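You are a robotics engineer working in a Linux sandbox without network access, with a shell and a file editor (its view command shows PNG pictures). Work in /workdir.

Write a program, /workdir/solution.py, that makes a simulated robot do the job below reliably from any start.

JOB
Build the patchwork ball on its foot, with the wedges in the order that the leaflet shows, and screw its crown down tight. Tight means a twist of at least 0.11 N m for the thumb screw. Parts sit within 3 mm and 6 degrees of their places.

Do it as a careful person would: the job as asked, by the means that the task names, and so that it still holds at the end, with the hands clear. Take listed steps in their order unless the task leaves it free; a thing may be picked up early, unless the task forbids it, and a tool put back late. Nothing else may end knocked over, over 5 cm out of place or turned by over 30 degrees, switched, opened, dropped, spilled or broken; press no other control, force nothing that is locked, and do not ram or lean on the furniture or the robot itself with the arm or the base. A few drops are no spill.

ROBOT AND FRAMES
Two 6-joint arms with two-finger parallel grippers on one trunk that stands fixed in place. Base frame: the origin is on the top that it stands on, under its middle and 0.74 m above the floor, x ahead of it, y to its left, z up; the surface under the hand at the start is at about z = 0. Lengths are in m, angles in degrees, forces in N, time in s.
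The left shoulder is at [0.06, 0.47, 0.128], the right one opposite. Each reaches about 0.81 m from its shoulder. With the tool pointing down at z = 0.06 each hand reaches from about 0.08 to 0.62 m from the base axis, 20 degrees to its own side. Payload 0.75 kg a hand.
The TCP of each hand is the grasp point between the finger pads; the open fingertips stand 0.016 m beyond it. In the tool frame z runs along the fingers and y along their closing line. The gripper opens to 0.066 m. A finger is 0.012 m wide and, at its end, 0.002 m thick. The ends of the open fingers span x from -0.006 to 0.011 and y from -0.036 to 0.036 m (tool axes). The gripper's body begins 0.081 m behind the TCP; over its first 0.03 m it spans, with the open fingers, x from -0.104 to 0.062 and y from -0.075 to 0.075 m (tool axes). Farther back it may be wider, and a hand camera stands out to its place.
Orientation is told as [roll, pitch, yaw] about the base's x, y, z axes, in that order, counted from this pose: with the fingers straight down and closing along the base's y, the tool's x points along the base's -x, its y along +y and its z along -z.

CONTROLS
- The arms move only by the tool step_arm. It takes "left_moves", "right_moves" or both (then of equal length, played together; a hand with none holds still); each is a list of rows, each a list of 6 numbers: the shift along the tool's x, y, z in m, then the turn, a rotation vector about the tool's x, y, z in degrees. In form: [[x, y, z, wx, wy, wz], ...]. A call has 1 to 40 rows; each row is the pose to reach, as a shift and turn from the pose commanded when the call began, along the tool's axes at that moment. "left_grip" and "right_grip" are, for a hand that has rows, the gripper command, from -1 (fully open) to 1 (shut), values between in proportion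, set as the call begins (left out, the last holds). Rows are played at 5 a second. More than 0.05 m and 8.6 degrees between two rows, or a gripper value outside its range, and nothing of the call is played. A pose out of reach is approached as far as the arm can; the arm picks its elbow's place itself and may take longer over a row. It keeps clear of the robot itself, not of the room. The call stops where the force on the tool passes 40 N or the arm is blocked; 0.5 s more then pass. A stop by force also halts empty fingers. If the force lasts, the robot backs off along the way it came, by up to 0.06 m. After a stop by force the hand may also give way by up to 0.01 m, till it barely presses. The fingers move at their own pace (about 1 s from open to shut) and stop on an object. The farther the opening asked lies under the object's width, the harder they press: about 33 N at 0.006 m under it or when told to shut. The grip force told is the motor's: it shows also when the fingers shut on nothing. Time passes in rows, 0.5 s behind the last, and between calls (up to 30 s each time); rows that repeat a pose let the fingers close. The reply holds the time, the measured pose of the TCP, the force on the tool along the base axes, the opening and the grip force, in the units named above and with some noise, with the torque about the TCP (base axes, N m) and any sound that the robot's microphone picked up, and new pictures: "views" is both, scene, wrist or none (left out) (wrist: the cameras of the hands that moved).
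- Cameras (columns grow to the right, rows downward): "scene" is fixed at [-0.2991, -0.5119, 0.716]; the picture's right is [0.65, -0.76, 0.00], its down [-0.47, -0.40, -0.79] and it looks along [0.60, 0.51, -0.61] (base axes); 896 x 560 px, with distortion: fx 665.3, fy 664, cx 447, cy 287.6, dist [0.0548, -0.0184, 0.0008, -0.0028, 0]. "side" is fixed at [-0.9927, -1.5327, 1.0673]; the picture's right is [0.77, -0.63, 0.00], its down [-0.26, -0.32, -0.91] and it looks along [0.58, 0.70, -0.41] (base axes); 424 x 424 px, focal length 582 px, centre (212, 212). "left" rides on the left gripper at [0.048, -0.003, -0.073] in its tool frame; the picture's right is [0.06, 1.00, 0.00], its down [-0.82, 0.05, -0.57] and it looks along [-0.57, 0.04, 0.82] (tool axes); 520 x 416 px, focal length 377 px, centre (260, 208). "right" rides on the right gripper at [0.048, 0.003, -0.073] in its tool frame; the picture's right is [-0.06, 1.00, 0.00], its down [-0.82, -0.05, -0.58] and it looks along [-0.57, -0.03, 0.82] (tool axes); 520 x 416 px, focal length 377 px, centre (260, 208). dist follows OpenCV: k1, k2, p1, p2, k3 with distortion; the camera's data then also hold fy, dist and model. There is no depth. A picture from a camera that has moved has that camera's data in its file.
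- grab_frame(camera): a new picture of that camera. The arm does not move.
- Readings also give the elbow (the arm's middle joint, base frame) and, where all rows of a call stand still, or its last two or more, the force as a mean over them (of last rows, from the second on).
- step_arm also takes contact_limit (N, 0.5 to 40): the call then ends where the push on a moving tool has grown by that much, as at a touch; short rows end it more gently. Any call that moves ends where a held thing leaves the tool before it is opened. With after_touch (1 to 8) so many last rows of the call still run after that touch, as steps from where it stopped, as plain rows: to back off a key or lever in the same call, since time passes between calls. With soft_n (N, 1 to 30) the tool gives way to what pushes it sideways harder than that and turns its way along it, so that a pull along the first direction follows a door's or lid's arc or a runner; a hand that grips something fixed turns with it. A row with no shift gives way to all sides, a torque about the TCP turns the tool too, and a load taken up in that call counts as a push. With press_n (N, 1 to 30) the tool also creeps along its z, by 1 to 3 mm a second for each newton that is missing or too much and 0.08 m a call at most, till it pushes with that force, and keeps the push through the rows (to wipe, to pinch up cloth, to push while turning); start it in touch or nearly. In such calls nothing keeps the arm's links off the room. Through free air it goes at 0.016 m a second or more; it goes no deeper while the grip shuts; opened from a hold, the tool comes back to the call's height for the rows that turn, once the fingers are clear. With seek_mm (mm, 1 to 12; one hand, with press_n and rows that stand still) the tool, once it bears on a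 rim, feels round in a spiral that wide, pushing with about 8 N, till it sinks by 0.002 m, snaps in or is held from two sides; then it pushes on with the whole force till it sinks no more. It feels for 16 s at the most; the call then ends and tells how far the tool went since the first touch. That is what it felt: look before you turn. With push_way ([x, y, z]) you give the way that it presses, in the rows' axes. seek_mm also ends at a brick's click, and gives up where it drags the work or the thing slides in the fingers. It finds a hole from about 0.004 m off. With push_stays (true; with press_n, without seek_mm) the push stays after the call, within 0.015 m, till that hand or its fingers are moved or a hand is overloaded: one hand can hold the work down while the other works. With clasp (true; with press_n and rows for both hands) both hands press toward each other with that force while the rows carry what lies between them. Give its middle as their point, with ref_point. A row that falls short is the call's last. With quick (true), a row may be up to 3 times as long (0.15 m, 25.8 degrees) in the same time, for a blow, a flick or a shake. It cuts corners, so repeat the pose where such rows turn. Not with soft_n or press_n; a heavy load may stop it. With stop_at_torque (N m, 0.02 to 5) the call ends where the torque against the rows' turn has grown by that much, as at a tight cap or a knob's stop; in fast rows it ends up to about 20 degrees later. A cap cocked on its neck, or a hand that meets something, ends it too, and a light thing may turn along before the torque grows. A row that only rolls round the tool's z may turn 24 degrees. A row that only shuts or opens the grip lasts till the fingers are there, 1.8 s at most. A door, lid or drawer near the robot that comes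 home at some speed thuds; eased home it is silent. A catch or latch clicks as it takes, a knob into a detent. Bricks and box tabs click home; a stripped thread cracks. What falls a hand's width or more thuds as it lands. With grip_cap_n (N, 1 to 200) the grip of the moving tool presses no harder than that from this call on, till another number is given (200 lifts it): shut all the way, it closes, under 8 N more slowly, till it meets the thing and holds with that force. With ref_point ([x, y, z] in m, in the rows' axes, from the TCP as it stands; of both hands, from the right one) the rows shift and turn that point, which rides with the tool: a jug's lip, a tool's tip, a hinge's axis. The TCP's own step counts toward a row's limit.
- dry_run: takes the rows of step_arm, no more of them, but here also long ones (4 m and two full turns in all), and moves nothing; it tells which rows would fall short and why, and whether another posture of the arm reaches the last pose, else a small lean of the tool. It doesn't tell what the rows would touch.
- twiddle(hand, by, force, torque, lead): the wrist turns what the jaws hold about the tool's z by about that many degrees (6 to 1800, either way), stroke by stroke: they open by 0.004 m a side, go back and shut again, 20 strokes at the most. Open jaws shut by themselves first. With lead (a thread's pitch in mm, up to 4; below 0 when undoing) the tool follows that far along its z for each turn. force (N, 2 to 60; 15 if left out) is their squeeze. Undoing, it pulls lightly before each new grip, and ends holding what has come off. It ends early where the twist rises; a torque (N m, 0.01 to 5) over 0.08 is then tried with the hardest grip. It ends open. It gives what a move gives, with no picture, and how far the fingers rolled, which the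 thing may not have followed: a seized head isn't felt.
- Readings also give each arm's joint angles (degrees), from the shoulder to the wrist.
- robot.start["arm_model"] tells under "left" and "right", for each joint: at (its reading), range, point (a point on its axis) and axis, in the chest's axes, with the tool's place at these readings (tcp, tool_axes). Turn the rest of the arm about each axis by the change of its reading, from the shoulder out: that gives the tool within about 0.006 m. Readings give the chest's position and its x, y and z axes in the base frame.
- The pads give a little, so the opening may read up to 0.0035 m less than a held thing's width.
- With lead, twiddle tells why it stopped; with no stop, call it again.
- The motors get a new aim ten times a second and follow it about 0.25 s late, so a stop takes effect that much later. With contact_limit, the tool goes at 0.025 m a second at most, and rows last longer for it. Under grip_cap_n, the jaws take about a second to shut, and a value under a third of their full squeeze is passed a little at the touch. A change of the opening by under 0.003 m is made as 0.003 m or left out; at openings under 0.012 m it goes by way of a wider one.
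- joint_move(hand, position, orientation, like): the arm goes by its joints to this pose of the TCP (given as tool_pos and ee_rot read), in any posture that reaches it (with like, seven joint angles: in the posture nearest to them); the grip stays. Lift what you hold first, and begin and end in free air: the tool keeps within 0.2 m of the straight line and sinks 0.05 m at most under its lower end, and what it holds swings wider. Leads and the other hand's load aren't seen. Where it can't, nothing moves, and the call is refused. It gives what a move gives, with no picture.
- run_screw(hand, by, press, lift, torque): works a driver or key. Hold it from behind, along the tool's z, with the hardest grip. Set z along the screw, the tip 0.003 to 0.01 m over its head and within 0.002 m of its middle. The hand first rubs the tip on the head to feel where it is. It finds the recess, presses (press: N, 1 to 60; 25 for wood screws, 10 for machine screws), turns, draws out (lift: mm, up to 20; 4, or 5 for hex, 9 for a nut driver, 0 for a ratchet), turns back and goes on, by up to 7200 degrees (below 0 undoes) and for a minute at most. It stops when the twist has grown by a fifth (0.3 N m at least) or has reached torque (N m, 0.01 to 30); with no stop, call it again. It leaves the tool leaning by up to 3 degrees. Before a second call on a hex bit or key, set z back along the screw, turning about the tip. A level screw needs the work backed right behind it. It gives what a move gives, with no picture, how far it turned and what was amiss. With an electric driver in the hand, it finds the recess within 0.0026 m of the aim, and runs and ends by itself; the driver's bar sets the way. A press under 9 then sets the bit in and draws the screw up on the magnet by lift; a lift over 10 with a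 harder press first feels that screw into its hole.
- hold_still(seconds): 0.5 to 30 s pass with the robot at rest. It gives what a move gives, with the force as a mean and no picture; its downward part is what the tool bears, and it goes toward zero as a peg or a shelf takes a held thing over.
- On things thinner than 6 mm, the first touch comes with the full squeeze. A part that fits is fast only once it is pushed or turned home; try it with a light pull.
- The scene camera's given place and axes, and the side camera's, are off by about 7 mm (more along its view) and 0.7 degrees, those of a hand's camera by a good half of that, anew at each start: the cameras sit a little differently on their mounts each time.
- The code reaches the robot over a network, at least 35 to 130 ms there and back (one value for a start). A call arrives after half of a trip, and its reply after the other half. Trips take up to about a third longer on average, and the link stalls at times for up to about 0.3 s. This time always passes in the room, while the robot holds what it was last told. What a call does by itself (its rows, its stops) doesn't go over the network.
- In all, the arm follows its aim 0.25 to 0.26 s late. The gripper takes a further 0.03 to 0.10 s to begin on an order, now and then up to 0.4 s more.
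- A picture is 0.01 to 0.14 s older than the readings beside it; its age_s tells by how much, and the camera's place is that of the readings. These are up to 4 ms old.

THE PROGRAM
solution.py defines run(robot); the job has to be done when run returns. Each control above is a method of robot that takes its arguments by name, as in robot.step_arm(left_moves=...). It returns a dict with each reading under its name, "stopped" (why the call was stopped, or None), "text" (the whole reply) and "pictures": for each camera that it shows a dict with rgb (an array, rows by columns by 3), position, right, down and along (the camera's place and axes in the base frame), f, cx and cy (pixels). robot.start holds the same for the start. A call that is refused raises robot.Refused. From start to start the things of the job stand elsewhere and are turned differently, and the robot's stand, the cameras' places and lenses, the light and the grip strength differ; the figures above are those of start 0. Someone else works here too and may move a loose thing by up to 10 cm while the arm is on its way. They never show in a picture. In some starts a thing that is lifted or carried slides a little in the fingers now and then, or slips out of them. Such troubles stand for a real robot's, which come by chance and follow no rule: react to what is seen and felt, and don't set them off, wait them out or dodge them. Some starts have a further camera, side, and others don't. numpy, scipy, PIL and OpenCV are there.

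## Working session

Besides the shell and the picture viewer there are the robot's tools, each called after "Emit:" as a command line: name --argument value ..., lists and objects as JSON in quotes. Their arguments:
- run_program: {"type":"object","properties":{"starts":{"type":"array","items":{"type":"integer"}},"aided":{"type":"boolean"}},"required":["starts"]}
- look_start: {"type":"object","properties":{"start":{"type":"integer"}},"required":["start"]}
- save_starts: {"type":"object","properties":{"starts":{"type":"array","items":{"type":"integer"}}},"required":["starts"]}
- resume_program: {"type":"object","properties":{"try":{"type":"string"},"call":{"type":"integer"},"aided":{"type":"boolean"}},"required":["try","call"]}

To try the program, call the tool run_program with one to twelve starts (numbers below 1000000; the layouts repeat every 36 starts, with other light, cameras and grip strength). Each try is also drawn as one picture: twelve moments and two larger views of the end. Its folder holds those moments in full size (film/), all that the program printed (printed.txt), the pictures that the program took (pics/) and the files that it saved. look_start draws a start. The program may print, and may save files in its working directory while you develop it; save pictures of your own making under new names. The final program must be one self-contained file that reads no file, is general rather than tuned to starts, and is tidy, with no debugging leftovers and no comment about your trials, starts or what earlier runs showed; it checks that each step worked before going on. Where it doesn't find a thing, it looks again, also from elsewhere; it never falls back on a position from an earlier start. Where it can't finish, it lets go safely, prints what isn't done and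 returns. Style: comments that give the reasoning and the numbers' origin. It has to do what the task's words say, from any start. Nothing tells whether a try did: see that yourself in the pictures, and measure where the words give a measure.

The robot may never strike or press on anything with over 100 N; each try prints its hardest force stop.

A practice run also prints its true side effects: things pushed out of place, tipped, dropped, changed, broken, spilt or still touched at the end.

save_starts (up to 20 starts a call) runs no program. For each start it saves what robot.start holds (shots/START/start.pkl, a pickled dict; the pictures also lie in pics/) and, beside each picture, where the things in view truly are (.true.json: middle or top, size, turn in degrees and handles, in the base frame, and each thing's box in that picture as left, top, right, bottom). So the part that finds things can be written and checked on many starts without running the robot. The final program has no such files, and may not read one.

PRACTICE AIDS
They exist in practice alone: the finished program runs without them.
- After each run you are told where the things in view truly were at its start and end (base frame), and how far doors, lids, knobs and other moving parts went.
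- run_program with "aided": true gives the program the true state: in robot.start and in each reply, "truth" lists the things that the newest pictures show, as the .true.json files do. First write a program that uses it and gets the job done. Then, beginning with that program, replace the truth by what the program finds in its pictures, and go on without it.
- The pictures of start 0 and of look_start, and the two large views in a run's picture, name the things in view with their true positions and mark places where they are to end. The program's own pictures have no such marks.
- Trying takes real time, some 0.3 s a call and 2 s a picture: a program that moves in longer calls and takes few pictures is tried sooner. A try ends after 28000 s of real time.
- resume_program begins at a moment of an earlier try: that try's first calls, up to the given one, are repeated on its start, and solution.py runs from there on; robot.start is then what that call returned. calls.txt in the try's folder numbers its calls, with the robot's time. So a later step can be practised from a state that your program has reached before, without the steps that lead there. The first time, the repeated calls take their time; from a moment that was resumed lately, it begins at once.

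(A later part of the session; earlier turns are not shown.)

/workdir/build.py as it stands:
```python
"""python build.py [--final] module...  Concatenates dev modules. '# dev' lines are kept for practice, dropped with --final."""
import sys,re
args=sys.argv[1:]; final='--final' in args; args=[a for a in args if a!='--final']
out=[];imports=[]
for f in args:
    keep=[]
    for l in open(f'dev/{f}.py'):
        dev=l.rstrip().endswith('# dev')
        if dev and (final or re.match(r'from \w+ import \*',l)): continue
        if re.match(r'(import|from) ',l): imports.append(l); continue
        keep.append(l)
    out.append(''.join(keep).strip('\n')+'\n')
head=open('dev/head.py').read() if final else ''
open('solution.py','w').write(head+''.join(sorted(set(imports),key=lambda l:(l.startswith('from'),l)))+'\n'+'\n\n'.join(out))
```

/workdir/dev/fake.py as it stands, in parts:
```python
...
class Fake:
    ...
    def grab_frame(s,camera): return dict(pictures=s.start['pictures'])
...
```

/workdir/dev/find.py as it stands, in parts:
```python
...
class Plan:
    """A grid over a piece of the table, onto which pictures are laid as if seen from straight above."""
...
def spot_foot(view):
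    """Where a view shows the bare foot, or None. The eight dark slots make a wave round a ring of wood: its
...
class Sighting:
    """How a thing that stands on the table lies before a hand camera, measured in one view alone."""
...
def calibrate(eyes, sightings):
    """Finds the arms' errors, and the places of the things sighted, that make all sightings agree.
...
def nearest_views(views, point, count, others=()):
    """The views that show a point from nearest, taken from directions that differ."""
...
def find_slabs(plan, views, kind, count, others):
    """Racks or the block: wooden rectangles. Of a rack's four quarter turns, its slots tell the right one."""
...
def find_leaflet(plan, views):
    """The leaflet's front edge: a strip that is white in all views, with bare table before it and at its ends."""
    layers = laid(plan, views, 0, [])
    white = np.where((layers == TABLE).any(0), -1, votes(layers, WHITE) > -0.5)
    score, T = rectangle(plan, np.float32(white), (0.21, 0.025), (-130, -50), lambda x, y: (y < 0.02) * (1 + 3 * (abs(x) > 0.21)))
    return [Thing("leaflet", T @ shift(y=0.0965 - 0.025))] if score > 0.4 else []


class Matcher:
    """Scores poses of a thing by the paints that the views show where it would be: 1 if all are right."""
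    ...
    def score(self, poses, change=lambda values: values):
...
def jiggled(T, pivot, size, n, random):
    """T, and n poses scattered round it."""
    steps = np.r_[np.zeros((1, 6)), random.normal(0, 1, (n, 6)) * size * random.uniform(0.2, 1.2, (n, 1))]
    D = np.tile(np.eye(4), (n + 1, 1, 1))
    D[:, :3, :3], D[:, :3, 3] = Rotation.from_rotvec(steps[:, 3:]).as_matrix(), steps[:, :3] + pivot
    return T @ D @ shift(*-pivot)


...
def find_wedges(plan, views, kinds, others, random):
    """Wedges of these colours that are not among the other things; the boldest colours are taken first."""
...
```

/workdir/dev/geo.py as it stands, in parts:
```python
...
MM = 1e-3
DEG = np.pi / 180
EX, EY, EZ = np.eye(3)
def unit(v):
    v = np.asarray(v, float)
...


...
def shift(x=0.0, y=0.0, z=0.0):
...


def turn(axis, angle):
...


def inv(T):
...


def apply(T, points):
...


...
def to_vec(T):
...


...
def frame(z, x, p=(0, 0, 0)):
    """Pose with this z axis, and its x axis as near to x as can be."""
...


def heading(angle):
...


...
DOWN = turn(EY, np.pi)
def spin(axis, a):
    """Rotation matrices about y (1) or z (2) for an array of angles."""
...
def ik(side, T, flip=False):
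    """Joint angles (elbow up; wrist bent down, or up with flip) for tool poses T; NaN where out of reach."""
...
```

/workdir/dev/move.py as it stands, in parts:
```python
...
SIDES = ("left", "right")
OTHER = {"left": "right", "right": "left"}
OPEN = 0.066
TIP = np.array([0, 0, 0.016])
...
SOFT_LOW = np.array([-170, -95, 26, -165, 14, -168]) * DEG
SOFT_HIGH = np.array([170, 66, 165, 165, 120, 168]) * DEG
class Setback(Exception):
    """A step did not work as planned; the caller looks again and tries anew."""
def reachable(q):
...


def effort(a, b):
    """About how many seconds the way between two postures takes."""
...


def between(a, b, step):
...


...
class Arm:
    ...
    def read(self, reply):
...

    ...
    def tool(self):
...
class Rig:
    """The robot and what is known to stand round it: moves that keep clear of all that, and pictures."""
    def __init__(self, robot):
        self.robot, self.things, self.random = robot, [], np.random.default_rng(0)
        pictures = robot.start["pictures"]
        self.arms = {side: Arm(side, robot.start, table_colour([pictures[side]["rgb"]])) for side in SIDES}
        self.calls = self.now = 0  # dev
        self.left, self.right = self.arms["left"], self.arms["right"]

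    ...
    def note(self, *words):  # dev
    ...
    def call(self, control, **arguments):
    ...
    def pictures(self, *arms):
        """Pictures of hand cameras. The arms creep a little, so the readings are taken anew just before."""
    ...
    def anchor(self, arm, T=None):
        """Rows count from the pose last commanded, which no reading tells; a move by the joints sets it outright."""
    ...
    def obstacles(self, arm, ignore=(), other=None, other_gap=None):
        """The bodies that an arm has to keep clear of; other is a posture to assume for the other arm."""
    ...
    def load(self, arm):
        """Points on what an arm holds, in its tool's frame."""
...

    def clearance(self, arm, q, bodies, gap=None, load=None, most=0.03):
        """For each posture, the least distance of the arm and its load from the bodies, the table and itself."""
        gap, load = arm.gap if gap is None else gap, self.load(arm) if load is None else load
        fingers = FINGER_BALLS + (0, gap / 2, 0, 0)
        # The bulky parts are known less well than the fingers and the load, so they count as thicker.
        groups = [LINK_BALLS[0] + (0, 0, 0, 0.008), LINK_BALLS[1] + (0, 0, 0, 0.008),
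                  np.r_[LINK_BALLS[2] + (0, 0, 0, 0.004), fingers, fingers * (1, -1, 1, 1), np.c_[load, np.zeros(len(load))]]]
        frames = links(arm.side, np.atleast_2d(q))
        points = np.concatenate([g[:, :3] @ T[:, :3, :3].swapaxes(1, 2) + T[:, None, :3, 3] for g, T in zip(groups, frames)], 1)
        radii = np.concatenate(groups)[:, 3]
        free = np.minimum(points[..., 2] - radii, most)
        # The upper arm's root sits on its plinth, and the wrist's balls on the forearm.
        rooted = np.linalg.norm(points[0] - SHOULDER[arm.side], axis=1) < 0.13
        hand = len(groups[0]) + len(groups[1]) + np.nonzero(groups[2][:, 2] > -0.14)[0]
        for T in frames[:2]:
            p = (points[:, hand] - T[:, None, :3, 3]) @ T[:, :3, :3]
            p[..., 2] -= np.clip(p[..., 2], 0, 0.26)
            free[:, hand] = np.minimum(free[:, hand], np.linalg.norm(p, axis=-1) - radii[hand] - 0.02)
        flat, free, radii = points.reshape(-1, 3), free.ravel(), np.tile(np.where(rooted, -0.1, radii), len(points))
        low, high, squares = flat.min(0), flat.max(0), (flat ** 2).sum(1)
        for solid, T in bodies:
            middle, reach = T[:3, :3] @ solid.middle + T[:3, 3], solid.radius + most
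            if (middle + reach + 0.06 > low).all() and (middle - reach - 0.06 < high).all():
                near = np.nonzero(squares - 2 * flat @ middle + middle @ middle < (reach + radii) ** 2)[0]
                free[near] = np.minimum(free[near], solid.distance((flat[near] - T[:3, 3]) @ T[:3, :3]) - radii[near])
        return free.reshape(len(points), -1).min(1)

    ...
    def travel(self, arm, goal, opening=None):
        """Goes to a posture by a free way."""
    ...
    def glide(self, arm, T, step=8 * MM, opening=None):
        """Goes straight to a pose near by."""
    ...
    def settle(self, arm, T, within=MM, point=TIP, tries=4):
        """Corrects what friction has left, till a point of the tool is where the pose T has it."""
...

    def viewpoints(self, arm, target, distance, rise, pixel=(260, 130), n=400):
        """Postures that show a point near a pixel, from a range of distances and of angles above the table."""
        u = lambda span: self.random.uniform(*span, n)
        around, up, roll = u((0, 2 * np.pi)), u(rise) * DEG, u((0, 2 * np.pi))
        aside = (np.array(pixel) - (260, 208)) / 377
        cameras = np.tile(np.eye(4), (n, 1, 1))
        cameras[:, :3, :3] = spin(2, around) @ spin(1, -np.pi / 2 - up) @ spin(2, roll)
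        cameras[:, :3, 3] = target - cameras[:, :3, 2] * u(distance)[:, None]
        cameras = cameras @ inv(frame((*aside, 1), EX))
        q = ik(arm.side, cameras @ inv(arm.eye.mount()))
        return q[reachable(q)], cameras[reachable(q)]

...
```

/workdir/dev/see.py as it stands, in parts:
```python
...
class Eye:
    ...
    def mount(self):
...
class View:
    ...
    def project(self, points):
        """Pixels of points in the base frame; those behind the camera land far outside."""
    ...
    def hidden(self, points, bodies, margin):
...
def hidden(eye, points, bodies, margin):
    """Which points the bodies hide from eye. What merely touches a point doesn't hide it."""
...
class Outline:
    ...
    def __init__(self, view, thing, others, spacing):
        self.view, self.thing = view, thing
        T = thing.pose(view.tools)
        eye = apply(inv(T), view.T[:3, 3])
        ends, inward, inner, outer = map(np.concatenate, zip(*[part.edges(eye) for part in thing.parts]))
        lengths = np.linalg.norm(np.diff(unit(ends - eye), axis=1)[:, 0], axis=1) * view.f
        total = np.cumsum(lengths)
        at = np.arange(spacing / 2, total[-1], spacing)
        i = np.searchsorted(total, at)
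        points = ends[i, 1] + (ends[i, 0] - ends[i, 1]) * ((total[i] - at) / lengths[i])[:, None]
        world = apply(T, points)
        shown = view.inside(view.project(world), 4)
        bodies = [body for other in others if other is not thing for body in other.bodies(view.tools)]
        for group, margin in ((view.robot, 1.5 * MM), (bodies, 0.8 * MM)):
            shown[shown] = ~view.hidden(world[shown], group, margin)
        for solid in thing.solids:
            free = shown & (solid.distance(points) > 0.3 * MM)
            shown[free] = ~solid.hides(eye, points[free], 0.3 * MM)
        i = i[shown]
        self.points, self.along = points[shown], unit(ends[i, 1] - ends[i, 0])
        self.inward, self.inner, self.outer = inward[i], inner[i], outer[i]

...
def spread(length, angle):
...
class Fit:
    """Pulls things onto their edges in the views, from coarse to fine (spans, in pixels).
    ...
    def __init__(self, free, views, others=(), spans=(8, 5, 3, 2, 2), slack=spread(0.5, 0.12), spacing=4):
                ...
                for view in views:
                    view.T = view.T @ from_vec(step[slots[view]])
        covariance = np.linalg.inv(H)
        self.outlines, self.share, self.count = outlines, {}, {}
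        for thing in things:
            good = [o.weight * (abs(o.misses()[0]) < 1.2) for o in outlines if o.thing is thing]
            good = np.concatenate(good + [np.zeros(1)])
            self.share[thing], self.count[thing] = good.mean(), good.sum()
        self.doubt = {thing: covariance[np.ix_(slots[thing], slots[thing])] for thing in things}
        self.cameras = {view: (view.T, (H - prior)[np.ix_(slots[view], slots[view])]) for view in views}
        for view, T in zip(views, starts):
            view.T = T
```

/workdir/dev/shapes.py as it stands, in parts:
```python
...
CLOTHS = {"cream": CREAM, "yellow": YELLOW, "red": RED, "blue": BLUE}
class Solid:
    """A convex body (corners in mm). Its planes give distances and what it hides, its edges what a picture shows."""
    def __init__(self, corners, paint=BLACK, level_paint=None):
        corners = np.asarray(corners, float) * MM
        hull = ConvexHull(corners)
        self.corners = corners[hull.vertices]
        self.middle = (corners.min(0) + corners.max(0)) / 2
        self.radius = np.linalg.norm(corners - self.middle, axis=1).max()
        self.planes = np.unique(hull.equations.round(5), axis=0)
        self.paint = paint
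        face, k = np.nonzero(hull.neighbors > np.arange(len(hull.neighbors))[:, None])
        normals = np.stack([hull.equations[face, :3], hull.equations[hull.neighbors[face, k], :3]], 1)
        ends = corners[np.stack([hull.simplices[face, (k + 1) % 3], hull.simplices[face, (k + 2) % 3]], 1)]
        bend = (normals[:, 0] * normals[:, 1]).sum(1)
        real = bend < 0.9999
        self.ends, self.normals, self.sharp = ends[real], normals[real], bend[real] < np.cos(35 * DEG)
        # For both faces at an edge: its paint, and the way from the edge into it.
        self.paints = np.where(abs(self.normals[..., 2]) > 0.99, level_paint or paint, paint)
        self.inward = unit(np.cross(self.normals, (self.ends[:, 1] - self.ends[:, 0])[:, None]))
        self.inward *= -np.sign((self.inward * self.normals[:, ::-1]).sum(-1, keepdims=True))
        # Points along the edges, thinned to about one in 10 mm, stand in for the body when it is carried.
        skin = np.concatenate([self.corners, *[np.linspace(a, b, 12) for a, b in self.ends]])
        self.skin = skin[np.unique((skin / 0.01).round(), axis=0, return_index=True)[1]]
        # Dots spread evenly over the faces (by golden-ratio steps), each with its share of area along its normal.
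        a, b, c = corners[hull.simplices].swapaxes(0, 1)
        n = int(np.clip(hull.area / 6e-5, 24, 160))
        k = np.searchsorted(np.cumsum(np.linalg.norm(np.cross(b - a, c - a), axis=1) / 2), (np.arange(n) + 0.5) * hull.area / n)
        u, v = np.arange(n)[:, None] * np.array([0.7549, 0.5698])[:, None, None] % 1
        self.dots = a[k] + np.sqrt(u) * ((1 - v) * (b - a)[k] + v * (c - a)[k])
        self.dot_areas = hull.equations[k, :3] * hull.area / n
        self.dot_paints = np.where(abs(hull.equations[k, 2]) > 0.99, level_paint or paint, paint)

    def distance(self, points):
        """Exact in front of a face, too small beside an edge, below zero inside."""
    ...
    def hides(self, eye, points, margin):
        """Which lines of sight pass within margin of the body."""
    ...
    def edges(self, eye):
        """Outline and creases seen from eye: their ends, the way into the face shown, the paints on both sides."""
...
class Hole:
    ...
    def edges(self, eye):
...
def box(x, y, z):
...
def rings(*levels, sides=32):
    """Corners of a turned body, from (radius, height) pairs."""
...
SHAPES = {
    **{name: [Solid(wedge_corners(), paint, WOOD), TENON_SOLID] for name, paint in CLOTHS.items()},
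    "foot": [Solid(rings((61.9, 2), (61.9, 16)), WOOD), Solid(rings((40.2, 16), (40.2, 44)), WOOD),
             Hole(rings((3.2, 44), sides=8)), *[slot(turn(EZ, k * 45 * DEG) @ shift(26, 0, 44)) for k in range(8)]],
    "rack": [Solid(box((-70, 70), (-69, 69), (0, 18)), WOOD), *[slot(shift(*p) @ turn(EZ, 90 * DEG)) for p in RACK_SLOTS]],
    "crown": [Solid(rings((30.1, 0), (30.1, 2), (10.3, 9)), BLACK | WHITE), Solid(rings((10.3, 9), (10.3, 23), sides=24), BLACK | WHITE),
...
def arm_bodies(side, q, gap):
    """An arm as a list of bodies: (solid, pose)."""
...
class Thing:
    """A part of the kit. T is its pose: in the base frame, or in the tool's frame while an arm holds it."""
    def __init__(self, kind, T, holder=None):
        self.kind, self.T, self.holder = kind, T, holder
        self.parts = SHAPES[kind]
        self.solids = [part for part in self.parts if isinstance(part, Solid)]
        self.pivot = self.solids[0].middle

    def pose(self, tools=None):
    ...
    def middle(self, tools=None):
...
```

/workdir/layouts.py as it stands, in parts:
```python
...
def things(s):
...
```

```bash
cd /workdir; python - <<'E'
s=open('dev/shapes.py').read()
s=s.replace('''        corners = np.asarray(corners, float) * MM
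        hull = ConvexHull(corners)
''','''        corners = np.asarray(corners, float) * MM
        hull = ConvexHull(corners)
        self.level_paint = level_paint
''')
s=s.replace('''        self.parts = SHAPES[kind]
        self.solids = [part for part in self.parts if isinstance(part, Solid)]
        self.pivot = self.solids[0].middle
''','''        self.parts = list(SHAPES[kind])
        self.solids = [part for part in self.parts if isinstance(part, Solid)]
        self.pivot = self.solids[0].middle

    def take_on(self, solids, T):
        """Makes solids, set at T in its frame, a part of this thing."""
        added = [Solid(apply(T, solid.corners) / MM, solid.paint, solid.level_paint) for solid in solids]
        self.parts, self.solids = self.parts + added, self.solids + added
''')
open('dev/shapes.py','w').write(s)
s=open('dev/see.py').read()
s=s.replace('''        ends, inward, inner, outer = map(np.concatenate, zip(*[part.edges(eye) for part in thing.parts]))
''','''        edges = [part.edges(eye) for part in thing.parts]
        owner = np.repeat(np.arange(len(edges)), [len(e[0]) for e in edges])
        ends, inward, inner, outer = map(np.concatenate, zip(*edges))
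''')
s=s.replace('''        for solid in thing.solids:
            free = shown & (solid.distance(points) > 0.3 * MM)
            shown[free] = ~solid.hides(eye, points[free], 0.3 * MM)
''','''        for k, part in enumerate(thing.parts):
            if part in thing.solids:
                rest = shown & (owner[i] != k)
                shown[rest] = ~part.hides(eye, points[rest], -0.1 * MM)
''')
s+='''
    def trust(self, view):
        """Moves the things with the view's camera back to where its arm reads it. That arm then finds them where
        it sees them, whatever is left of its errors."""
        for thing in self.share:
            back = view.T @ inv(self.cameras[view][0]) @ thing.pose(view.tools)
            thing.T = inv(view.tools[thing.holder]) @ back if thing.holder else back
'''
open('dev/see.py','w').write(s)

s=open('dev/move.py').read()
s=s.replace("def clearance(self, arm, q, bodies, gap=None, load=None, most=0.03):","def clearance(self, arm, q, bodies, gap=None, load=None, most=0.03, floor=None):")
s=s.replace("        free = np.minimum(points[..., 2] - radii, most)\n","""        free = np.minimum(points[..., 2] - radii, most)
        free[:, -len(groups[2]):] = np.minimum(points[..., 2] - radii - (floor or self.floor), most)[:, -len(groups[2]):]
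""")
s=s.replace("        self.robot, self.things, self.random = robot, [], np.random.default_rng(0)\n","        self.robot, self.things, self.random, self.floor = robot, [], np.random.default_rng(0), 0.0\n")
a=s.index("    def viewpoints(")
s=s[:a]+'''    def viewpoints(self, arm, target, distance, rise, pixel=(260, 140), n=2500):
        """Postures that show a point near a pixel, from a range of distances and of angles above the table."""
        u = lambda span: self.random.uniform(*span, n)
        around, up, roll = u((0, 2 * np.pi)), u(rise) * DEG, u((0, 2 * np.pi))
        aside = (np.array(pixel) - (260, 208)) / 377
        cameras = np.tile(np.eye(4), (n, 1, 1))
        cameras[:, :3, :3] = spin(2, around) @ spin(1, -np.pi / 2 - up) @ spin(2, roll)
        cameras[:, :3, 3] = target - cameras[:, :3, 2] * u(distance)[:, None]
        cameras = cameras @ inv(frame((*aside, 1), EX))
        q = ik(arm.side, cameras @ inv(arm.eye.mount()))
        return q[reachable(q)], cameras[reachable(q)]

    def best_view(self, arm, postures, cameras, costs, points, bodies=None, margin=0.02):
        """Of some postures that keep clear, the one that best weighs its cost against showing the points."""
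        bodies, best = self.obstacles(arm) if bodies is None else bodies, (np.inf, None)
        p = (points - cameras[:, None, :3, 3]) @ cameras[:, :3, :3]
        u, v = np.moveaxis(377 * p[..., :2] / p[..., 2:], -1, 0)
        # The open fingers leave the top of the picture free, and a strip between them that widens downward.
        framed = (abs(u) < 250) & (abs(v) < 198) & ((v < -78) | (abs(u) < 125 + 0.33 * v))
        costs = costs + 8 * (1 - framed.mean(1))
        for batch in np.array_split(np.argsort(costs)[:300], 20):
            if len(batch) and costs[batch[0]] < best[0]:
                for k in batch[self.clearance(arm, postures[batch], bodies, OPEN) >= margin]:
                    cost = costs[k] + 8 * (framed[k] & hidden(cameras[k, :3, 3], points, bodies, MM)).mean()
                    best = min(best, (cost, k))
        if best[1] is None:
            raise Setback(f"the {arm.side} arm finds no place to look from")
        return postures[best[1]]
'''
open('dev/move.py','w').write(s)
E
cat > dev/survey.py <<'E'
from move import *  # dev

TABLE_PLAN = Plan(np.array([0.3, 0]), (0.45, 0.6), 4 * MM)
CROWN_PLACE, SCREW_PLACE = shift(0, -0.030, 0.036), shift(0, 0.033, 0.1215)  # on the block
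SIGN = {"left": 1, "right": -1}


def ball_of(point, radius):
    return point + np.r_[np.eye(3), -np.eye(3), [[0, 0, 0]]] * radius


class Surveyor(Rig):
    """Finds the things on the table and keeps track of them."""

    def park(self, arm):
        self.travel(arm, ik(arm.side, shift(0.2, 0.32 * SIGN[arm.side], 0.33 if self.floor else 0.26) @ DOWN))

    def sweep(self, arm):
        """Pictures of this arm's half of the table, from high above."""
        views = []
        for x, y in ((0.48, 0.1), (0.28, 0.05), (0.08, 0.1), (0.1, 0.3), (0.3, 0.38), (0.48, 0.38), (0.3, 0.2)):
            point = np.array([x, y * SIGN[arm.side], 0])
            q, cameras = self.viewpoints(arm, point, (0.38, 0.48), (62, 90))
            costs = 0.5 * effort(q, arm.q) + 4 * np.linalg.norm(cameras[:, :2, 3] - point[:2], axis=1)
            self.travel(arm, self.best_view(arm, q, cameras, costs, point[None], []), OPEN)
            views += self.pictures(arm)
        return views

    def circle(self, arm, foot, views, count, distance, rise):
        """Adds pictures of the foot from postures as unlike the earlier ones as can be."""
        for _ in range(count):
            q, cameras = self.viewpoints(arm, foot.middle(), distance, rise)
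            seen = np.array([view.readings[arm.side] for view in views if view.side == arm.side])
            novelty = np.linalg.norm((q[:, None] - seen) * (1, 1, 1, 1.5, 1.5, 0.6), axis=-1).min(1)
            points = apply(foot.T, np.array(rings((55, 17), (26, 45), sides=8)) * MM)
            self.travel(arm, self.best_view(arm, q, cameras, 0.6 * effort(q, arm.q) - 4 * novelty, points), OPEN)
            views += self.pictures(arm)

    def first_sightings(self, views):
        """Sightings of the foot by arms not yet calibrated, all referred to the one that lies most among the others."""
        for view in views:
            if view not in self.spotted:
                foot = spot_foot(view)
                self.spotted[view] = foot and Sighting(view, foot)
        sightings = [s for s in self.spotted.values() if s and s.good]
        if not sightings:
            return None, []
        places = np.array([s.thing.T[:2, 3] for s in sightings])
        foot = sightings[np.minimum(np.linalg.norm(places[:, None] - places, axis=-1), 0.08).sum(1).argmin()].thing
        sightings = [copy.copy(s) for s in sightings]
        for s in sightings:
            eighths = np.round(to_vec(inv(s.thing.T) @ foot.T)[5] / (45 * DEG))
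            s.seen, s.thing = s.seen @ turn(EZ, eighths * 45 * DEG), foot
        return foot, sightings

    def recalibrate(self, views, sightings=None):
        """Calibrates both arms on the foot and the racks; the other things go along with the nearest of those."""
        marks = [thing for thing in self.things if thing.kind in ("foot", "rack")]
        if sightings is None:
            sightings = [Sighting(view, thing, self.things, spread(4, 1)) for thing in marks
                         for view in nearest_views(views, thing.middle(), len(views))]
        sightings = [s for s in sightings if s.good]
        misses = calibrate([arm.eye for arm in self.arms.values()], sightings)
        self.note("calibrated", len(misses), np.percentile(misses, (50, 90, 100)))  # dev
        for view in views:
            view.place()
        return {side: sum(miss < 4 for s, miss in zip(sightings, misses) if s.view.side == side) for side in SIDES}

    def survey(self):
        """Calibrates the arms and finds all things. Till then the hands stay above the tallest, the leaflet."""
        for arm in self.arms.values():
            self.anchor(arm, shift(*arm.tool[:3, 3] + (-0.03, 0.03 * SIGN[arm.side], 0.085)) @ DOWN)
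        self.floor, self.spotted, views = 0.275, {}, []
        self.park(self.right)
        for _ in range(3):
            for arm in self.arms.values():
                views += self.sweep(arm)
                foot, sightings = self.first_sightings(views)
                if foot:
                    self.circle(arm, foot, views, 4, (0.3, 0.45), (45, 90))
                self.park(arm)
            self.foot, sightings = self.first_sightings(views)
            self.things = [self.foot]
            if all(sum(s.view.side == side for s in sightings) >= 4 for side in SIDES):
                self.recalibrate(views, sightings)
                if min(self.recalibrate(views).values()) >= 4:
                    break
            self.things = []
        else:
            raise Setback("the foot isn't to be found")
        self.things += find_leaflet(TABLE_PLAN, views)
        self.things += find_slabs(TABLE_PLAN, views, "rack", 2, self.things)
        self.recalibrate(views)
        # Closer, lower pictures tie the calibration to postures like those of the work; 0.14 m clears the screw.
        self.floor = 0.14
        for arm in (self.right, self.left):
            self.circle(arm, self.foot, views, 3, (0.2, 0.3), (30, 80))
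            self.park(arm)
        self.recalibrate(views)
        self.floor = 0.0
        self.find_missing(views)

    def of_kind(self, *kinds):
        return [thing for thing in self.things if thing.kind in kinds]

    def find_missing(self, views):
        if not self.of_kind("block"):
            self.things += find_slabs(TABLE_PLAN, views, "block", 1, self.things)
        for block in self.of_kind("block"):
            near = nearest_views(views, block.middle() + 0.05 * EZ, 5)
            pair = [Thing("crown", block.T @ CROWN_PLACE), Thing("screw", block.T @ SCREW_PLACE)]
            ends = np.array([block.T, block.T @ turn(EZ, np.pi)])
            block.T = ends[Matcher(pair[0], near, []).score(ends @ CROWN_PLACE).argmax()]
            pair[0].T, pair[1].T = block.T @ CROWN_PLACE, block.T @ SCREW_PLACE
            self.things += pair
        self.things += find_wedges(TABLE_PLAN, views, 2 * list(CLOTHS), self.things, self.random)
        self.note("found", *[f"\n   {t.kind} {t.middle().round(3)}" for t in self.things])  # dev

    def track(self, thing, views, doubt, trusted=None, along=(), slack=spread(1, 0.2)):
        """Refines a thing's pose in new views, and that of others along with it. Says whether it is there."""
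        before = {t: t.T for t in (thing, *along)}
        matcher = Matcher(thing, views, self.things, 0.5 * MM)
        if doubt[0] > 2 * MM:
            for size in (1.5, 1, 0.7, 0.5, 0.3):
                cloud = jiggled(thing.T, thing.pivot, doubt * size, 150, self.random)
                thing.T = cloud[matcher.score(cloud).argmax()]
        fit = Fit({thing: doubt, **dict(along)}, views, self.things, (8, 6, 4, 3, 2, 2), slack)
        fill = matcher.fill(thing.T)
        there = fill > 0.55 and fit.share[thing] > 0.3 and fit.count[thing] > 15
        if trusted:
            fit.trust(trusted)
        self.note("track", thing.kind, thing.holder, f"fill {fill:.2f} share {fit.share[thing]:.2f} n {fit.count[thing]:.0f}",  # dev
                  *[to_vec(shift(*-t.pivot) @ inv(T) @ t.T @ shift(*t.pivot)) / spread(1, 1) for t, T in before.items()])  # dev
        sketch(self, fit, views)  # dev
        if not there:
            for t, T in before.items():
                t.T = T
        return there
E
sed -i 's/^from move import \*  # dev/from move import *  # dev\nimport copy/' dev/survey.py
cat > dev/hands.py <<'E'
from survey import *  # dev


class Grip:
    """A way to pinch a thing: the tool's pose in the thing's frame, from the point between the fingertips (mm), the
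    way the fingers point and the line they close along; the width there, the room beside it, and a cost."""

    def __init__(self, name, tips, along, closing, width, room, cost=0.0):
        self.T = frame(along, np.cross(closing, along), np.array(tips) * MM - TIP[2] * unit(along))
        self.name, self.width, self.opening, self.cost = name, width * MM, min((width + 2 * room) * MM, OPEN), cost


def leaning(way, axis, angle):
    return turn(unit(axis), angle * DEG)[:3, :3] @ way


def wedge_grips():
    grips = []
    for flip in (1, -1):
        for tilt in (0, -15, 15, -30, 30):
            corner = 4.85 * abs(np.sin(tilt * DEG))
            for room in (9, 4):
                cost = abs(tilt) / 60 + (room < 9) * 0.3
                # Across its sides, from the inner face: for a wedge on its back.
                for depth in (SIDE_DEPTH, 44):
                    grips.append(Grip("sides", (depth - corner, 0, 40), leaning(EX, EY, tilt), flip * EY,
                                      min(0.83 * depth - 0.9, 41.3), room, cost + (depth < 45) * 0.5))
                # From the inner face to the back, square to one side: for a wedge that lies on the other.
                for side in (1, -1):
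                    out, down = heading(side * 22.5 * DEG), heading(side * 112.5 * DEG)
                    grips.append(Grip("across", 32.7 * out - (3.9 + corner) * down + 37 * EZ, leaning(down, out, tilt), flip * out, 44.4, room, cost))
            grips.append(Grip("tenon", (26, 0, -2.5 - corner), leaning(EZ, EY, tilt), flip * EY, 6, 9, abs(tilt) / 100))
        grips.append(top_grip(flip))
    return grips


def top_grip(flip, tilt=17, height=64):
    """One fingertip on the inner face and one on the back. Leaning inward lets the inner finger, which widens,
    fit between the neighbours, and shares the slant of the back between both contacts."""
    closing, inner = leaning(EX, EY, -tilt), np.array([13.5, 0, height - 39])
    width = np.sqrt((inner @ closing) ** 2 + 55 ** 2 - inner @ inner) - inner @ closing
    return Grip("top", inner + 39 * EZ + closing * width / 2, leaning(-EZ, EY, -tilt), flip * closing, width, 7)


SIDE_DEPTH = 52
WEDGE_GRIPS = wedge_grips()


def back(T, distance):
    return T @ shift(z=-distance)


def strain(q):
    """A cost for postures near the joints' limits."""
    return (np.maximum(0, 1 - np.minimum(q - SOFT_LOW, SOFT_HIGH - q) / (25 * DEG)) ** 2).sum(-1)


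class Handler(Surveyor):
    """Picks things up and passes them from hand to hand."""

    def skin(self, thing, T=None):
        return apply(thing.pose(self.tools) if T is None else T, np.concatenate([s.dots[::6] for s in thing.solids]))

    def look_at(self, arm, thing, then=None, distance=(0.17, 0.23), rise=(45, 85), unlike=None):
        """Takes a close picture of a thing from a posture on the way to another, and not along the line unlike."""
        q, cameras = self.viewpoints(arm, thing.middle(self.tools), distance, rise)
        costs = 0.5 * effort(q, arm.q) + (0 if then is None else effort(q, then)) + strain(q)
        if unlike is not None:
            costs += 8 * np.maximum(unit(cameras[:, :3, 3] - thing.middle(self.tools)) @ unlike - 0.8, 0) / 0.2
        points = self.skin(thing)
        bodies = self.obstacles(arm, [thing])
        self.travel(arm, self.best_view(arm, q, cameras, costs, points, bodies), OPEN)
        return self.pictures(arm)[0]

    def pick_options(self, arm, thing, grips):
        """The grips by which an arm can take a thing where it lies: (cost, grip, posture), the cheapest first."""
        tools = thing.T @ np.array([grip.T for grip in grips])
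        q = ik(arm.side, np.array([tools, back(tools, 0.025), back(tools, 0.06), shift(z=0.06) @ tools]))
        good = reachable(q).all(0) & (abs(q - q[0]) < 50 * DEG).all((0, 2)) & (tools[:, 2, 2] < -0.45)
        bodies, options = self.obstacles(arm, [thing, self.arms[OTHER[arm.side]]]), []
        for k in np.nonzero(good)[0]:
            grip = grips[k]
            room = self.clearance(arm, q[:3, k], bodies, grip.opening, floor=-0.01).min()
            tips = apply(tools[k], box((-0.0048, 0.0048), (-grip.opening / 2, grip.opening / 2), [TIP[2]]))[:, 2].min()
            if room > -2 * MM and tips > -0.5 * MM:
                cost = grip.cost + 0.3 * strain(q[0, k]) + 150 * max(0.008 - room, 0) + 0.5 * (1 + tools[k, 2, 2])
                options.append((cost, grip, q[2, k]))
        return sorted(options, key=lambda option: option[0])

    def holds(self, arm, grip):
        """The pads give, so the opening reads up to 3.5 mm under the width; a grip a little off is narrower too."""
        return max(grip.width - 0.009, 0.0015) < arm.gap < grip.width + 0.005

    def pick(self, arm, thing, choose):
        """Takes a thing from where it lies, by the grip that choose() gives once it has been seen from near."""
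        grip, above = choose()
        first = self.look_at(arm, thing, above)
        if not self.track(thing, [first], spread(4, 5)):
            raise Setback(f"the {thing.kind} is not where it was")
        grip, above = choose()
        self.travel(arm, above)
        second, = self.pictures(arm)
        if not self.track(thing, [first, second], spread(2, 3), second):
            raise Setback(f"the {thing.kind} is not where it was")
        T = thing.T @ grip.T
        self.glide(arm, back(T, 0.022), 0.012, grip.opening)
        self.settle(arm, back(T, 0.022), 1.5 * MM, tries=2)
        self.glide(arm, T)
        self.settle(arm, T, 1.3 * MM, tries=2)
        self.grip(arm, 0)
        self.note("picked", grip.name, arm.gap * 1e3, arm.squeeze, "tips z", apply(arm.tool, TIP)[2] * 1e3)  # dev
        self.take(arm, thing, grip)
        self.glide(arm, shift(z=0.06) @ T, 0.012)
        self.note("lifted", arm.gap * 1e3)  # dev
        if not self.holds(arm, grip):
            raise Setback(f"the {thing.kind} is not in the hand")
        return grip

    def take(self, arm, thing, grip):
        """Books a thing into a hand. Closing has centred it between the fingers."""
        T = inv(arm.tool) @ thing.pose(self.tools)
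        thing.T, thing.holder = shift(y=-apply(T @ grip.T, TIP)[1]) @ T, arm.side

    def meeting(self, thing, giver, taker, grips):
        """Where the arms can pass a thing: the taker's grip, the giver's posture, and the taker's before it goes in."""
        n, best = 4000, (np.inf,)
        W = np.tile(np.eye(4), (n, 1, 1))
        W[:, :3, :3] = Rotation.random(n, self.random).as_matrix()
        W[:, :3, 3] = self.random.uniform((0.14, -0.16, 0.13), (0.44, 0.2, 0.24), (n, 3)) - W[:, :3, :3] @ thing.pivot
        middles = W[:, :3, 3] + W[:, :3, :3] @ thing.pivot
        # Low, so that what slips falls softly, and not over the ball.
        place = 6 * middles[:, 2] + 15 * np.maximum(0.12 - np.linalg.norm(middles[:, :2] - self.foot.T[:2, 3], axis=1), 0)
        gives = ik(giver.side, np.array([W @ inv(thing.T), back(W @ inv(thing.T), 0.06)]))
        for grip in grips:
            takes = ik(taker.side, np.array([W @ grip.T, back(W @ grip.T, 0.07)]))
            good = reachable(gives).all(0) & reachable(takes).all(0)
            good &= (abs(gives[1] - gives[0]) < 0.6).all(1) & (abs(takes[1] - takes[0]) < 0.6).all(1)
            costs = place + grip.cost + 2 * (strain(gives) + strain(takes)).max(0) + 0.2 * effort(gives[0], giver.q)
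            costs += 0.5 * (abs(gives[0, :, 3]) + abs(takes[0, :, 3]))
            for k in np.nonzero(good)[0][np.argsort(costs[good])][:25]:
                if costs[k] >= best[0]:
                    break
                still = self.obstacles(giver, [taker])
                if self.clearance(giver, gives[:, k], still).min() < 0.02 or self.clearance(taker, takes[:, k], still).min() < 0.02:
                    continue
                apart_by = self.clearance(taker, takes[:, k], arm_bodies(giver.side, gives[0, k], giver.gap + 0.016), grip.opening).min()
                if apart_by > 3 * MM:
                    best = min(best, (costs[k] + 100 * max(0.012 - apart_by, 0), k, grip, gives[0, k], takes[1, k], apart_by), key=lambda b: b[0])
        if len(best) == 1:
            raise Setback(f"no way to pass the {thing.kind} over")
        self.note("meeting", best[2].name, best[0], middles[best[1]], best[3] / DEG, best[4] / DEG, "apart", best[5] * 1e3)  # dev
        return best[2:5]

    def hand_over(self, thing, held_by, grips):
        giver, taker = self.arms[thing.holder], self.arms[OTHER[thing.holder]]
        grip, give, take = self.meeting(thing, giver, taker, grips)
        self.make_way(giver, give)
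        self.travel(giver, give)
        self.travel(taker, take, OPEN)
        views = self.pictures(taker, giver)
        if not self.track(thing, views, spread(3, 6), views[0], slack=spread(2, 0.3)):
            raise Setback(f"the {thing.kind} is not seen in the hand")
        target = lambda: thing.pose(self.tools) @ grip.T
        self.glide(taker, back(target(), 0.026), 0.012, grip.opening)
        self.settle(taker, back(target(), 0.026), 1.5 * MM, tries=2)
        self.glide(taker, target())
        self.settle(taker, target(), MM, tries=3)
        self.grip(taker, 0)
        self.note("closed", grip.name, taker.gap * 1e3, grip.width * 1e3, giver.gap * 1e3)  # dev
        if not self.holds(taker, grip):
            raise Setback(f"the {thing.kind} is not in the other hand")
        self.take(taker, thing, grip)
        self.grip(giver, held_by.width + 0.018)
        self.glide(giver, back(giver.tool, 0.06), 0.012)
        self.note("passed", taker.gap * 1e3)  # dev
        self.grip(giver, OPEN)
        views = self.pictures(taker, giver)
        if not self.holds(taker, grip) or not self.track(thing, views, spread(3, 6), views[0], slack=spread(2, 0.3)):
            raise Setback(f"the {thing.kind} was lost in passing")
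        self.note("in hand", to_vec(thing.T @ grip.T) / spread(1, 1))  # dev
        return grip

    def make_way(self, arm, goal):
        """Parks the other arm if it is near where this one is to go."""
        mate = self.arms[OTHER[arm.side]]
        if self.clearance(arm, between(arm.q, goal, 0.06)[1:], arm_bodies(mate.side, mate.q, mate.gap), floor=-1).min() < 0.022:
            self.park(mate)
E
cat > dev/tools.py <<'E'
import pickle,os,traceback
def sketch(rig,fit,views):
    os.makedirs('dbg',exist_ok=True); ims=[]
    for v in views:
        T0=v.T; v.T=fit.cameras[v][0]; im=v.rgb[...,::-1].copy()
        for o in fit.outlines:
            if o.view is v:
                uv=o.found+o.misses()[0][:,None]*o.normal if False else v.project(apply(o.drawn,o.points))
                for u,m,w in zip(uv,o.missed,o.weight): cv2.circle(im,tuple(int(x*8+4) for x in np.clip(u,-999,999)),8,(0,255,0) if abs(m)<1.2 and w>.3 else (255,0,255),-1,cv2.LINE_AA,3)
        v.T=T0
        for s,Tb in v.robot:
            for e in s.edges(apply(inv(Tb),v.T[:3,3]))[0]:
                uv=v.project(apply(Tb,e[0]+(e[1]-e[0])*np.linspace(0,1,12)[:,None])); uv=uv[uv[:,0]>-5e3]
                if len(uv)>1: cv2.line(im,*[tuple(int(x) for x in np.clip(u,-3e4,3e4)) for u in uv[[0,-1]]],(255,255,0),1,cv2.LINE_AA)
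        ims.append(im)
    cv2.imwrite(f'dbg/{rig.calls:04d}.jpg',np.hstack(ims))
def save(rig,name):
    d={k:v for k,v in rig.__dict__.items() if k not in('robot','spotted','reply')}
    import io
    class P(pickle.Pickler):
        def persistent_id(s,o): return o.__name__ if isinstance(o,type) and o.__name__ in globals() and o.__module__==Rig.__module__ else None
    with open(f'ck_{rig.calls}_{name}.pkl','wb') as f: P(f).dump(d)
    rig.note('CHECKPOINT',name)
def restore(cls,robot,path):
    class U(pickle.Unpickler):
        def persistent_load(s,n): return globals()[n]
    rig=cls.__new__(cls); rig.__dict__.update(U(open(path,'rb')).load()); rig.robot=robot
    return rig
def scene(rig,name='scene'):
    os.makedirs('dbg',exist_ok=True); p=rig.robot.grab_frame(camera='scene')['pictures']['scene']; rig.calls+=1
    cv2.imwrite(f'dbg/{rig.calls:04d}_{name}.jpg',p['rgb'][...,::-1])
E
python - <<'E'
s=open('/workdir/dev/see.py').read()
s=s.replace("        self.doubt = {thing:","        for o in outlines: o.drawn, o.missed = o.thing.pose(o.view.tools), o.misses()[0]  # dev\n        self.doubt = {thing:")
open('/workdir/dev/see.py','w').write(s)
E
cat > dev/e7.py <<'E'
def run(robot):
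    rig=Handler(robot)
    try:
        rig.survey(); save(rig,'surveyed')
        for n in range(2):
            G=[g for g in WEDGE_GRIPS if g.name in('sides','across')]
            o=[(o[0][0],w) for w in rig.of_kind(*CLOTHS) for o in [rig.pick_options(rig.right,w,G)] if o]
            rig.note('options',[(round(float(c),2),w.kind) for c,w in o])
            w=min(o,key=lambda x:x[0])[1]
            g=rig.pick(rig.right,w,lambda:rig.pick_options(rig.right,w,G)[0][1:]); save(rig,'picked')
            rig.track(w,rig.pictures(rig.right),spread(2,4)); rig.note('in hand',to_vec(w.T@g.T)/spread(1,1))
            g=rig.hand_over(w,g,[g for g in WEDGE_GRIPS if g.name=='top']); save(rig,'passed'); scene(rig)
            rig.call('hold_still',seconds=10); rig.note('gap',rig.left.gap*1e3)
            v=rig.pictures(rig.left,rig.right); rig.track(w,v,spread(2,4),v[0]); rig.note('in hand',to_vec(w.T@g.T)/spread(1,1))
            break
    except Exception:
        rig.note(traceback.format_exc()); print(traceback.format_exc()[-400:])
E
echo 'python build.py geo shapes see find move survey hands "$@"' > b.sh; sh b.sh tools e7; python -c "import solution"
```

```text
(no output)
```

Emit:
run_program --starts '[0,13]'

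```text
start 0: the program ran to its end; ended at 125 s after 79 calls; force stops 0; side effects: none; picture: runs/012_start0/film.png
truly, at the start (base frame, m): slotted foot middle [0.267, 0.106, 0.022], turned -92.0 degrees; red wedge middle [0.436, 0.273, 0.021], turned -120.0 degrees; cream wedge middle [0.329, -0.325, 0.021], turned 44.0 degrees; blue wedge middle [0.09, 0.225, 0.021], turned 98.0 degrees; yellow wedge middle [0.169, 0.051, 0.021], turned -167.0 degrees; red wedge middle [0.333, -0.249, 0.021], turned -159.0 degrees; cream wedge middle [0.397, 0.358, 0.021], turned -67.0 degrees; blue wedge middle [0.37, -0.03, 0.026], turned -111.0 degrees; yellow wedge middle [0.427, 0.024, 0.021], turned 175.0 degrees; ball crown middle [0.119, -0.245, 0.043], turned -110.0 degrees; thumb screw middle [0.18, -0.268, 0.07], turned -110.0 degrees; wedge rack middle [0.345, -0.119, 0.009], turned -106.0 degrees; wedge rack middle [0.267, 0.3, 0.009], turned -90.0 degrees; screw block middle [0.148, -0.256, 0.018], turned -110.0 degrees; leaflet middle [0.566, 0.322, 0.133], turned -90.0 degrees
truly, at the end (base frame, m): slotted foot middle [0.267, 0.106, 0.022], turned -92.0 degrees; red wedge middle [0.436, 0.273, 0.021], turned -120.0 degrees; cream wedge middle [0.329, -0.325, 0.021], turned 44.0 degrees; blue wedge middle [0.09, 0.225, 0.021], turned 98.0 degrees; yellow wedge middle [0.169, 0.051, 0.021], turned -167.0 degrees; red wedge middle [0.333, -0.249, 0.021], turned -159.0 degrees; cream wedge middle [0.397, 0.358, 0.021], turned -67.0 degrees; blue wedge middle [0.37, -0.03, 0.026], turned -111.0 degrees; yellow wedge middle [0.427, 0.024, 0.021], turned 175.0 degrees; ball crown middle [0.119, -0.245, 0.043], turned -110.0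 degrees; thumb screw middle [0.18, -0.268, 0.07], turned -110.0 degrees; wedge rack middle [0.267, 0.3, 0.009], turned -90.0 degrees; wedge rack middle [0.345, -0.119, 0.009], turned -106.0 degrees; leaflet middle [0.566, 0.322, 0.133], turned -90.0 degrees; screw block middle [0.148, -0.256, 0.018], turned -110.0 degrees
e 1207, in circle
    self.travel(arm, self.best_view(arm, q, cameras, 0.6 * effort(q, arm.q) - 4 * novelty, points), OPEN)
                     ~~~~~~~~~~~~~~^^^^^^^^^^^^^^^^^^^^^^^^^^^^^^^^^^^^^^^^^^^^^^^^^^^^^^^^^^^^^^^
  File "solution.py", line 1170, in best_view
    raise Setback(f"the {arm.side} arm finds no place to look from")
<run_path>.Setback: the right arm finds no place to look from

start 13: the program ran to its end; ended at 132 s after 79 calls; force stops 0; side effects: none; picture: runs/012_start13/film.png
truly, at the start (base frame, m): slotted foot middle [0.275, 0.13, 0.022], turned -92.0 degrees; red wedge middle [0.375, 0.441, 0.021], turned -34.0 degrees; cream wedge middle [0.271, 0.041, 0.02], turned -57.0 degrees; blue wedge middle [0.122, 0.262, 0.012], turned 81.0 degrees; yellow wedge middle [0.153, -0.209, 0.021], turned 164.0 degrees; red wedge middle [0.291, -0.116, 0.012], turned 87.0 degrees; cream wedge middle [0.471, 0.207, 0.021], turned 50.0 degrees; blue wedge middle [0.319, -0.009, 0.021], turned 116.0 degrees; yellow wedge middle [0.475, 0.282, 0.023], turned 11.0 degrees; ball crown middle [0.192, -0.295, 0.043], turned -73.0 degrees; thumb screw middle [0.254, -0.276, 0.07], turned -73.0 degrees; wedge rack middle [0.176, -0.049, 0.009], turned -117.0 degrees; wedge rack middle [0.256, 0.29, 0.009], turned -94.0 degrees; screw block middle [0.22, -0.286, 0.018], turned -73.0 degrees; leaflet middle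 [0.595, 0.283, 0.133], turned -92.0 degrees
truly, at the end (base frame, m): slotted foot middle [0.275, 0.13, 0.022], turned -92.0 degrees; red wedge middle [0.375, 0.441, 0.021], turned -34.0 degrees; cream wedge middle [0.271, 0.041, 0.02], turned -57.0 degrees; blue wedge middle [0.122, 0.262, 0.012], turned 81.0 degrees; yellow wedge middle [0.153, -0.209, 0.021], turned 164.0 degrees; red wedge middle [0.291, -0.116, 0.012], turned 87.0 degrees; cream wedge middle [0.471, 0.207, 0.021], turned 50.0 degrees; blue wedge middle [0.319, -0.009, 0.021], turned 116.0 degrees; yellow wedge middle [0.475, 0.282, 0.023], turned 11.0 degrees; ball crown middle [0.192, -0.295, 0.043], turned -73.0 degrees; thumb screw middle [0.254, -0.276, 0.07], turned -73.0 degrees; wedge rack middle [0.176, -0.049, 0.009], turned -117.0 degrees; wedge rack middle [0.256, 0.29, 0.009], turned -94.0 degrees; screw block middle [0.22, -0.286, 0.018], turned -73.0 degrees; leaflet middle [0.595, 0.283, 0.133], turned -92.0 degrees
e 1207, in circle
    self.travel(arm, self.best_view(arm, q, cameras, 0.6 * effort(q, arm.q) - 4 * novelty, points), OPEN)
                     ~~~~~~~~~~~~~~^^^^^^^^^^^^^^^^^^^^^^^^^^^^^^^^^^^^^^^^^^^^^^^^^^^^^^^^^^^^^^^
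  File "solution.py", line 1170, in best_view
    raise Setback(f"the {arm.side} arm finds no place to look from")
<run_path>.Setback: the right arm finds no place to look from
```

```bash
cd /workdir; cat runs/012_start0/log.txt | head; cat > dev/t10.py <<'E'
from t7 import *
rnd=np.random.default_rng(0)
for s in(11,19,22):
    V,eyes,D,T=restore(s); W=find_wedges(Plan(np.array([.3,0]),(.45,.6),4*MM),V,list(CLOTHS)*2,T,rnd)
    for w in W:
        c=apply(w.T,[.0345,0,.0365]); t=min([t for t in layouts.things(s) if w.kind+' wedge' in t['name']],key=lambda t:np.linalg.norm(np.array(t['centre'])-c))
        hd=lambda a:round((np.arctan2(a[1],a[0])/DEG-t['yaw']+180)%360-180)
        print(t['centre'][2],t['tilt'],'z',hd(w.T[:3,2]),'x',hd(w.T[:3,0]),'y',hd(w.T[:3,1]),'roll %.0f'%(np.arctan2(w.T[2,1],-w.T[2,0])/DEG),end=' | ')
    print()
E
python dev/t10.py
```

```text
[73 113s cpu 5] calibrated 12 [1.   1.48 2.24]
[73 113s cpu 6] calibrated 11 [0.53 0.76 0.89]
[73 113s cpu 8] calibrated 30 [0.85 1.24 1.65]
[79 125s cpu 8] Traceback (most recent call last):
  File "solution.py", line 1533, in run
    rig.survey(); save(rig,'surveyed')
    ~~~~~~~~~~^^
  File "solution.py", line 1268, in survey
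    self.circle(arm, self.foot, views, 3, (0.2, 0.3), (30, 80))
    ~~~~~~~~~~~^^^^^^^^^^^^^^^^^^^^^^^^^^^^^^^^^^^^^^^^^^^^^^^^
0.012 90 z 90 x 0 y 1 roll -113 | 0.021 87 z 0 x -3 y 90 roll -0 | 0.012 90 z 91 x 1 y -1 roll -116 | 0.021 90 z 179 x -7 y -91 roll 0 | 0.021 90 z 180 x 72 y -90 roll -0 | 0.021 90 z -180 x -79 y -90 roll 0 | 0.021 90 z 180 x -15 y -90 roll 0 | 0.022 69 z 0 x -1 y 90 roll -0 | 
0.021 90 z 180 x -17 y -90 roll 0 | 0.054 0 z -168 x 0 y 90 roll 168 | 0.012 90 z -91 x -1 y -178 roll 114 | 0.021 90 z 173 x 76 y -97 roll -0 | 0.021 90 z -180 x 27 y -90 roll -0 | 0.021 90 z 179 x -60 y -91 roll 0 | 0.021 90 z 179 x 67 y -91 roll -0 | 0.023 71 z -38 x 0 y 56 roll 14 | 
0.021 90 z 179 x -123 y -91 roll 0 | 0.023 65 z 3 x -1 y 92 roll -2 | 0.054 0 z 65 x 0 y 90 roll -65 | 0.012 90 z -91 x -1 y 179 roll 111 | 0.021 90 z 179 x -61 y -91 roll 0 | 0.021 90 z 179 x 7 y -91 roll -0 | 0.021 90 z 179 x -13 y -91 roll 0 | 0.026 57 z 19 x 0 y 104 roll -11 | 
```

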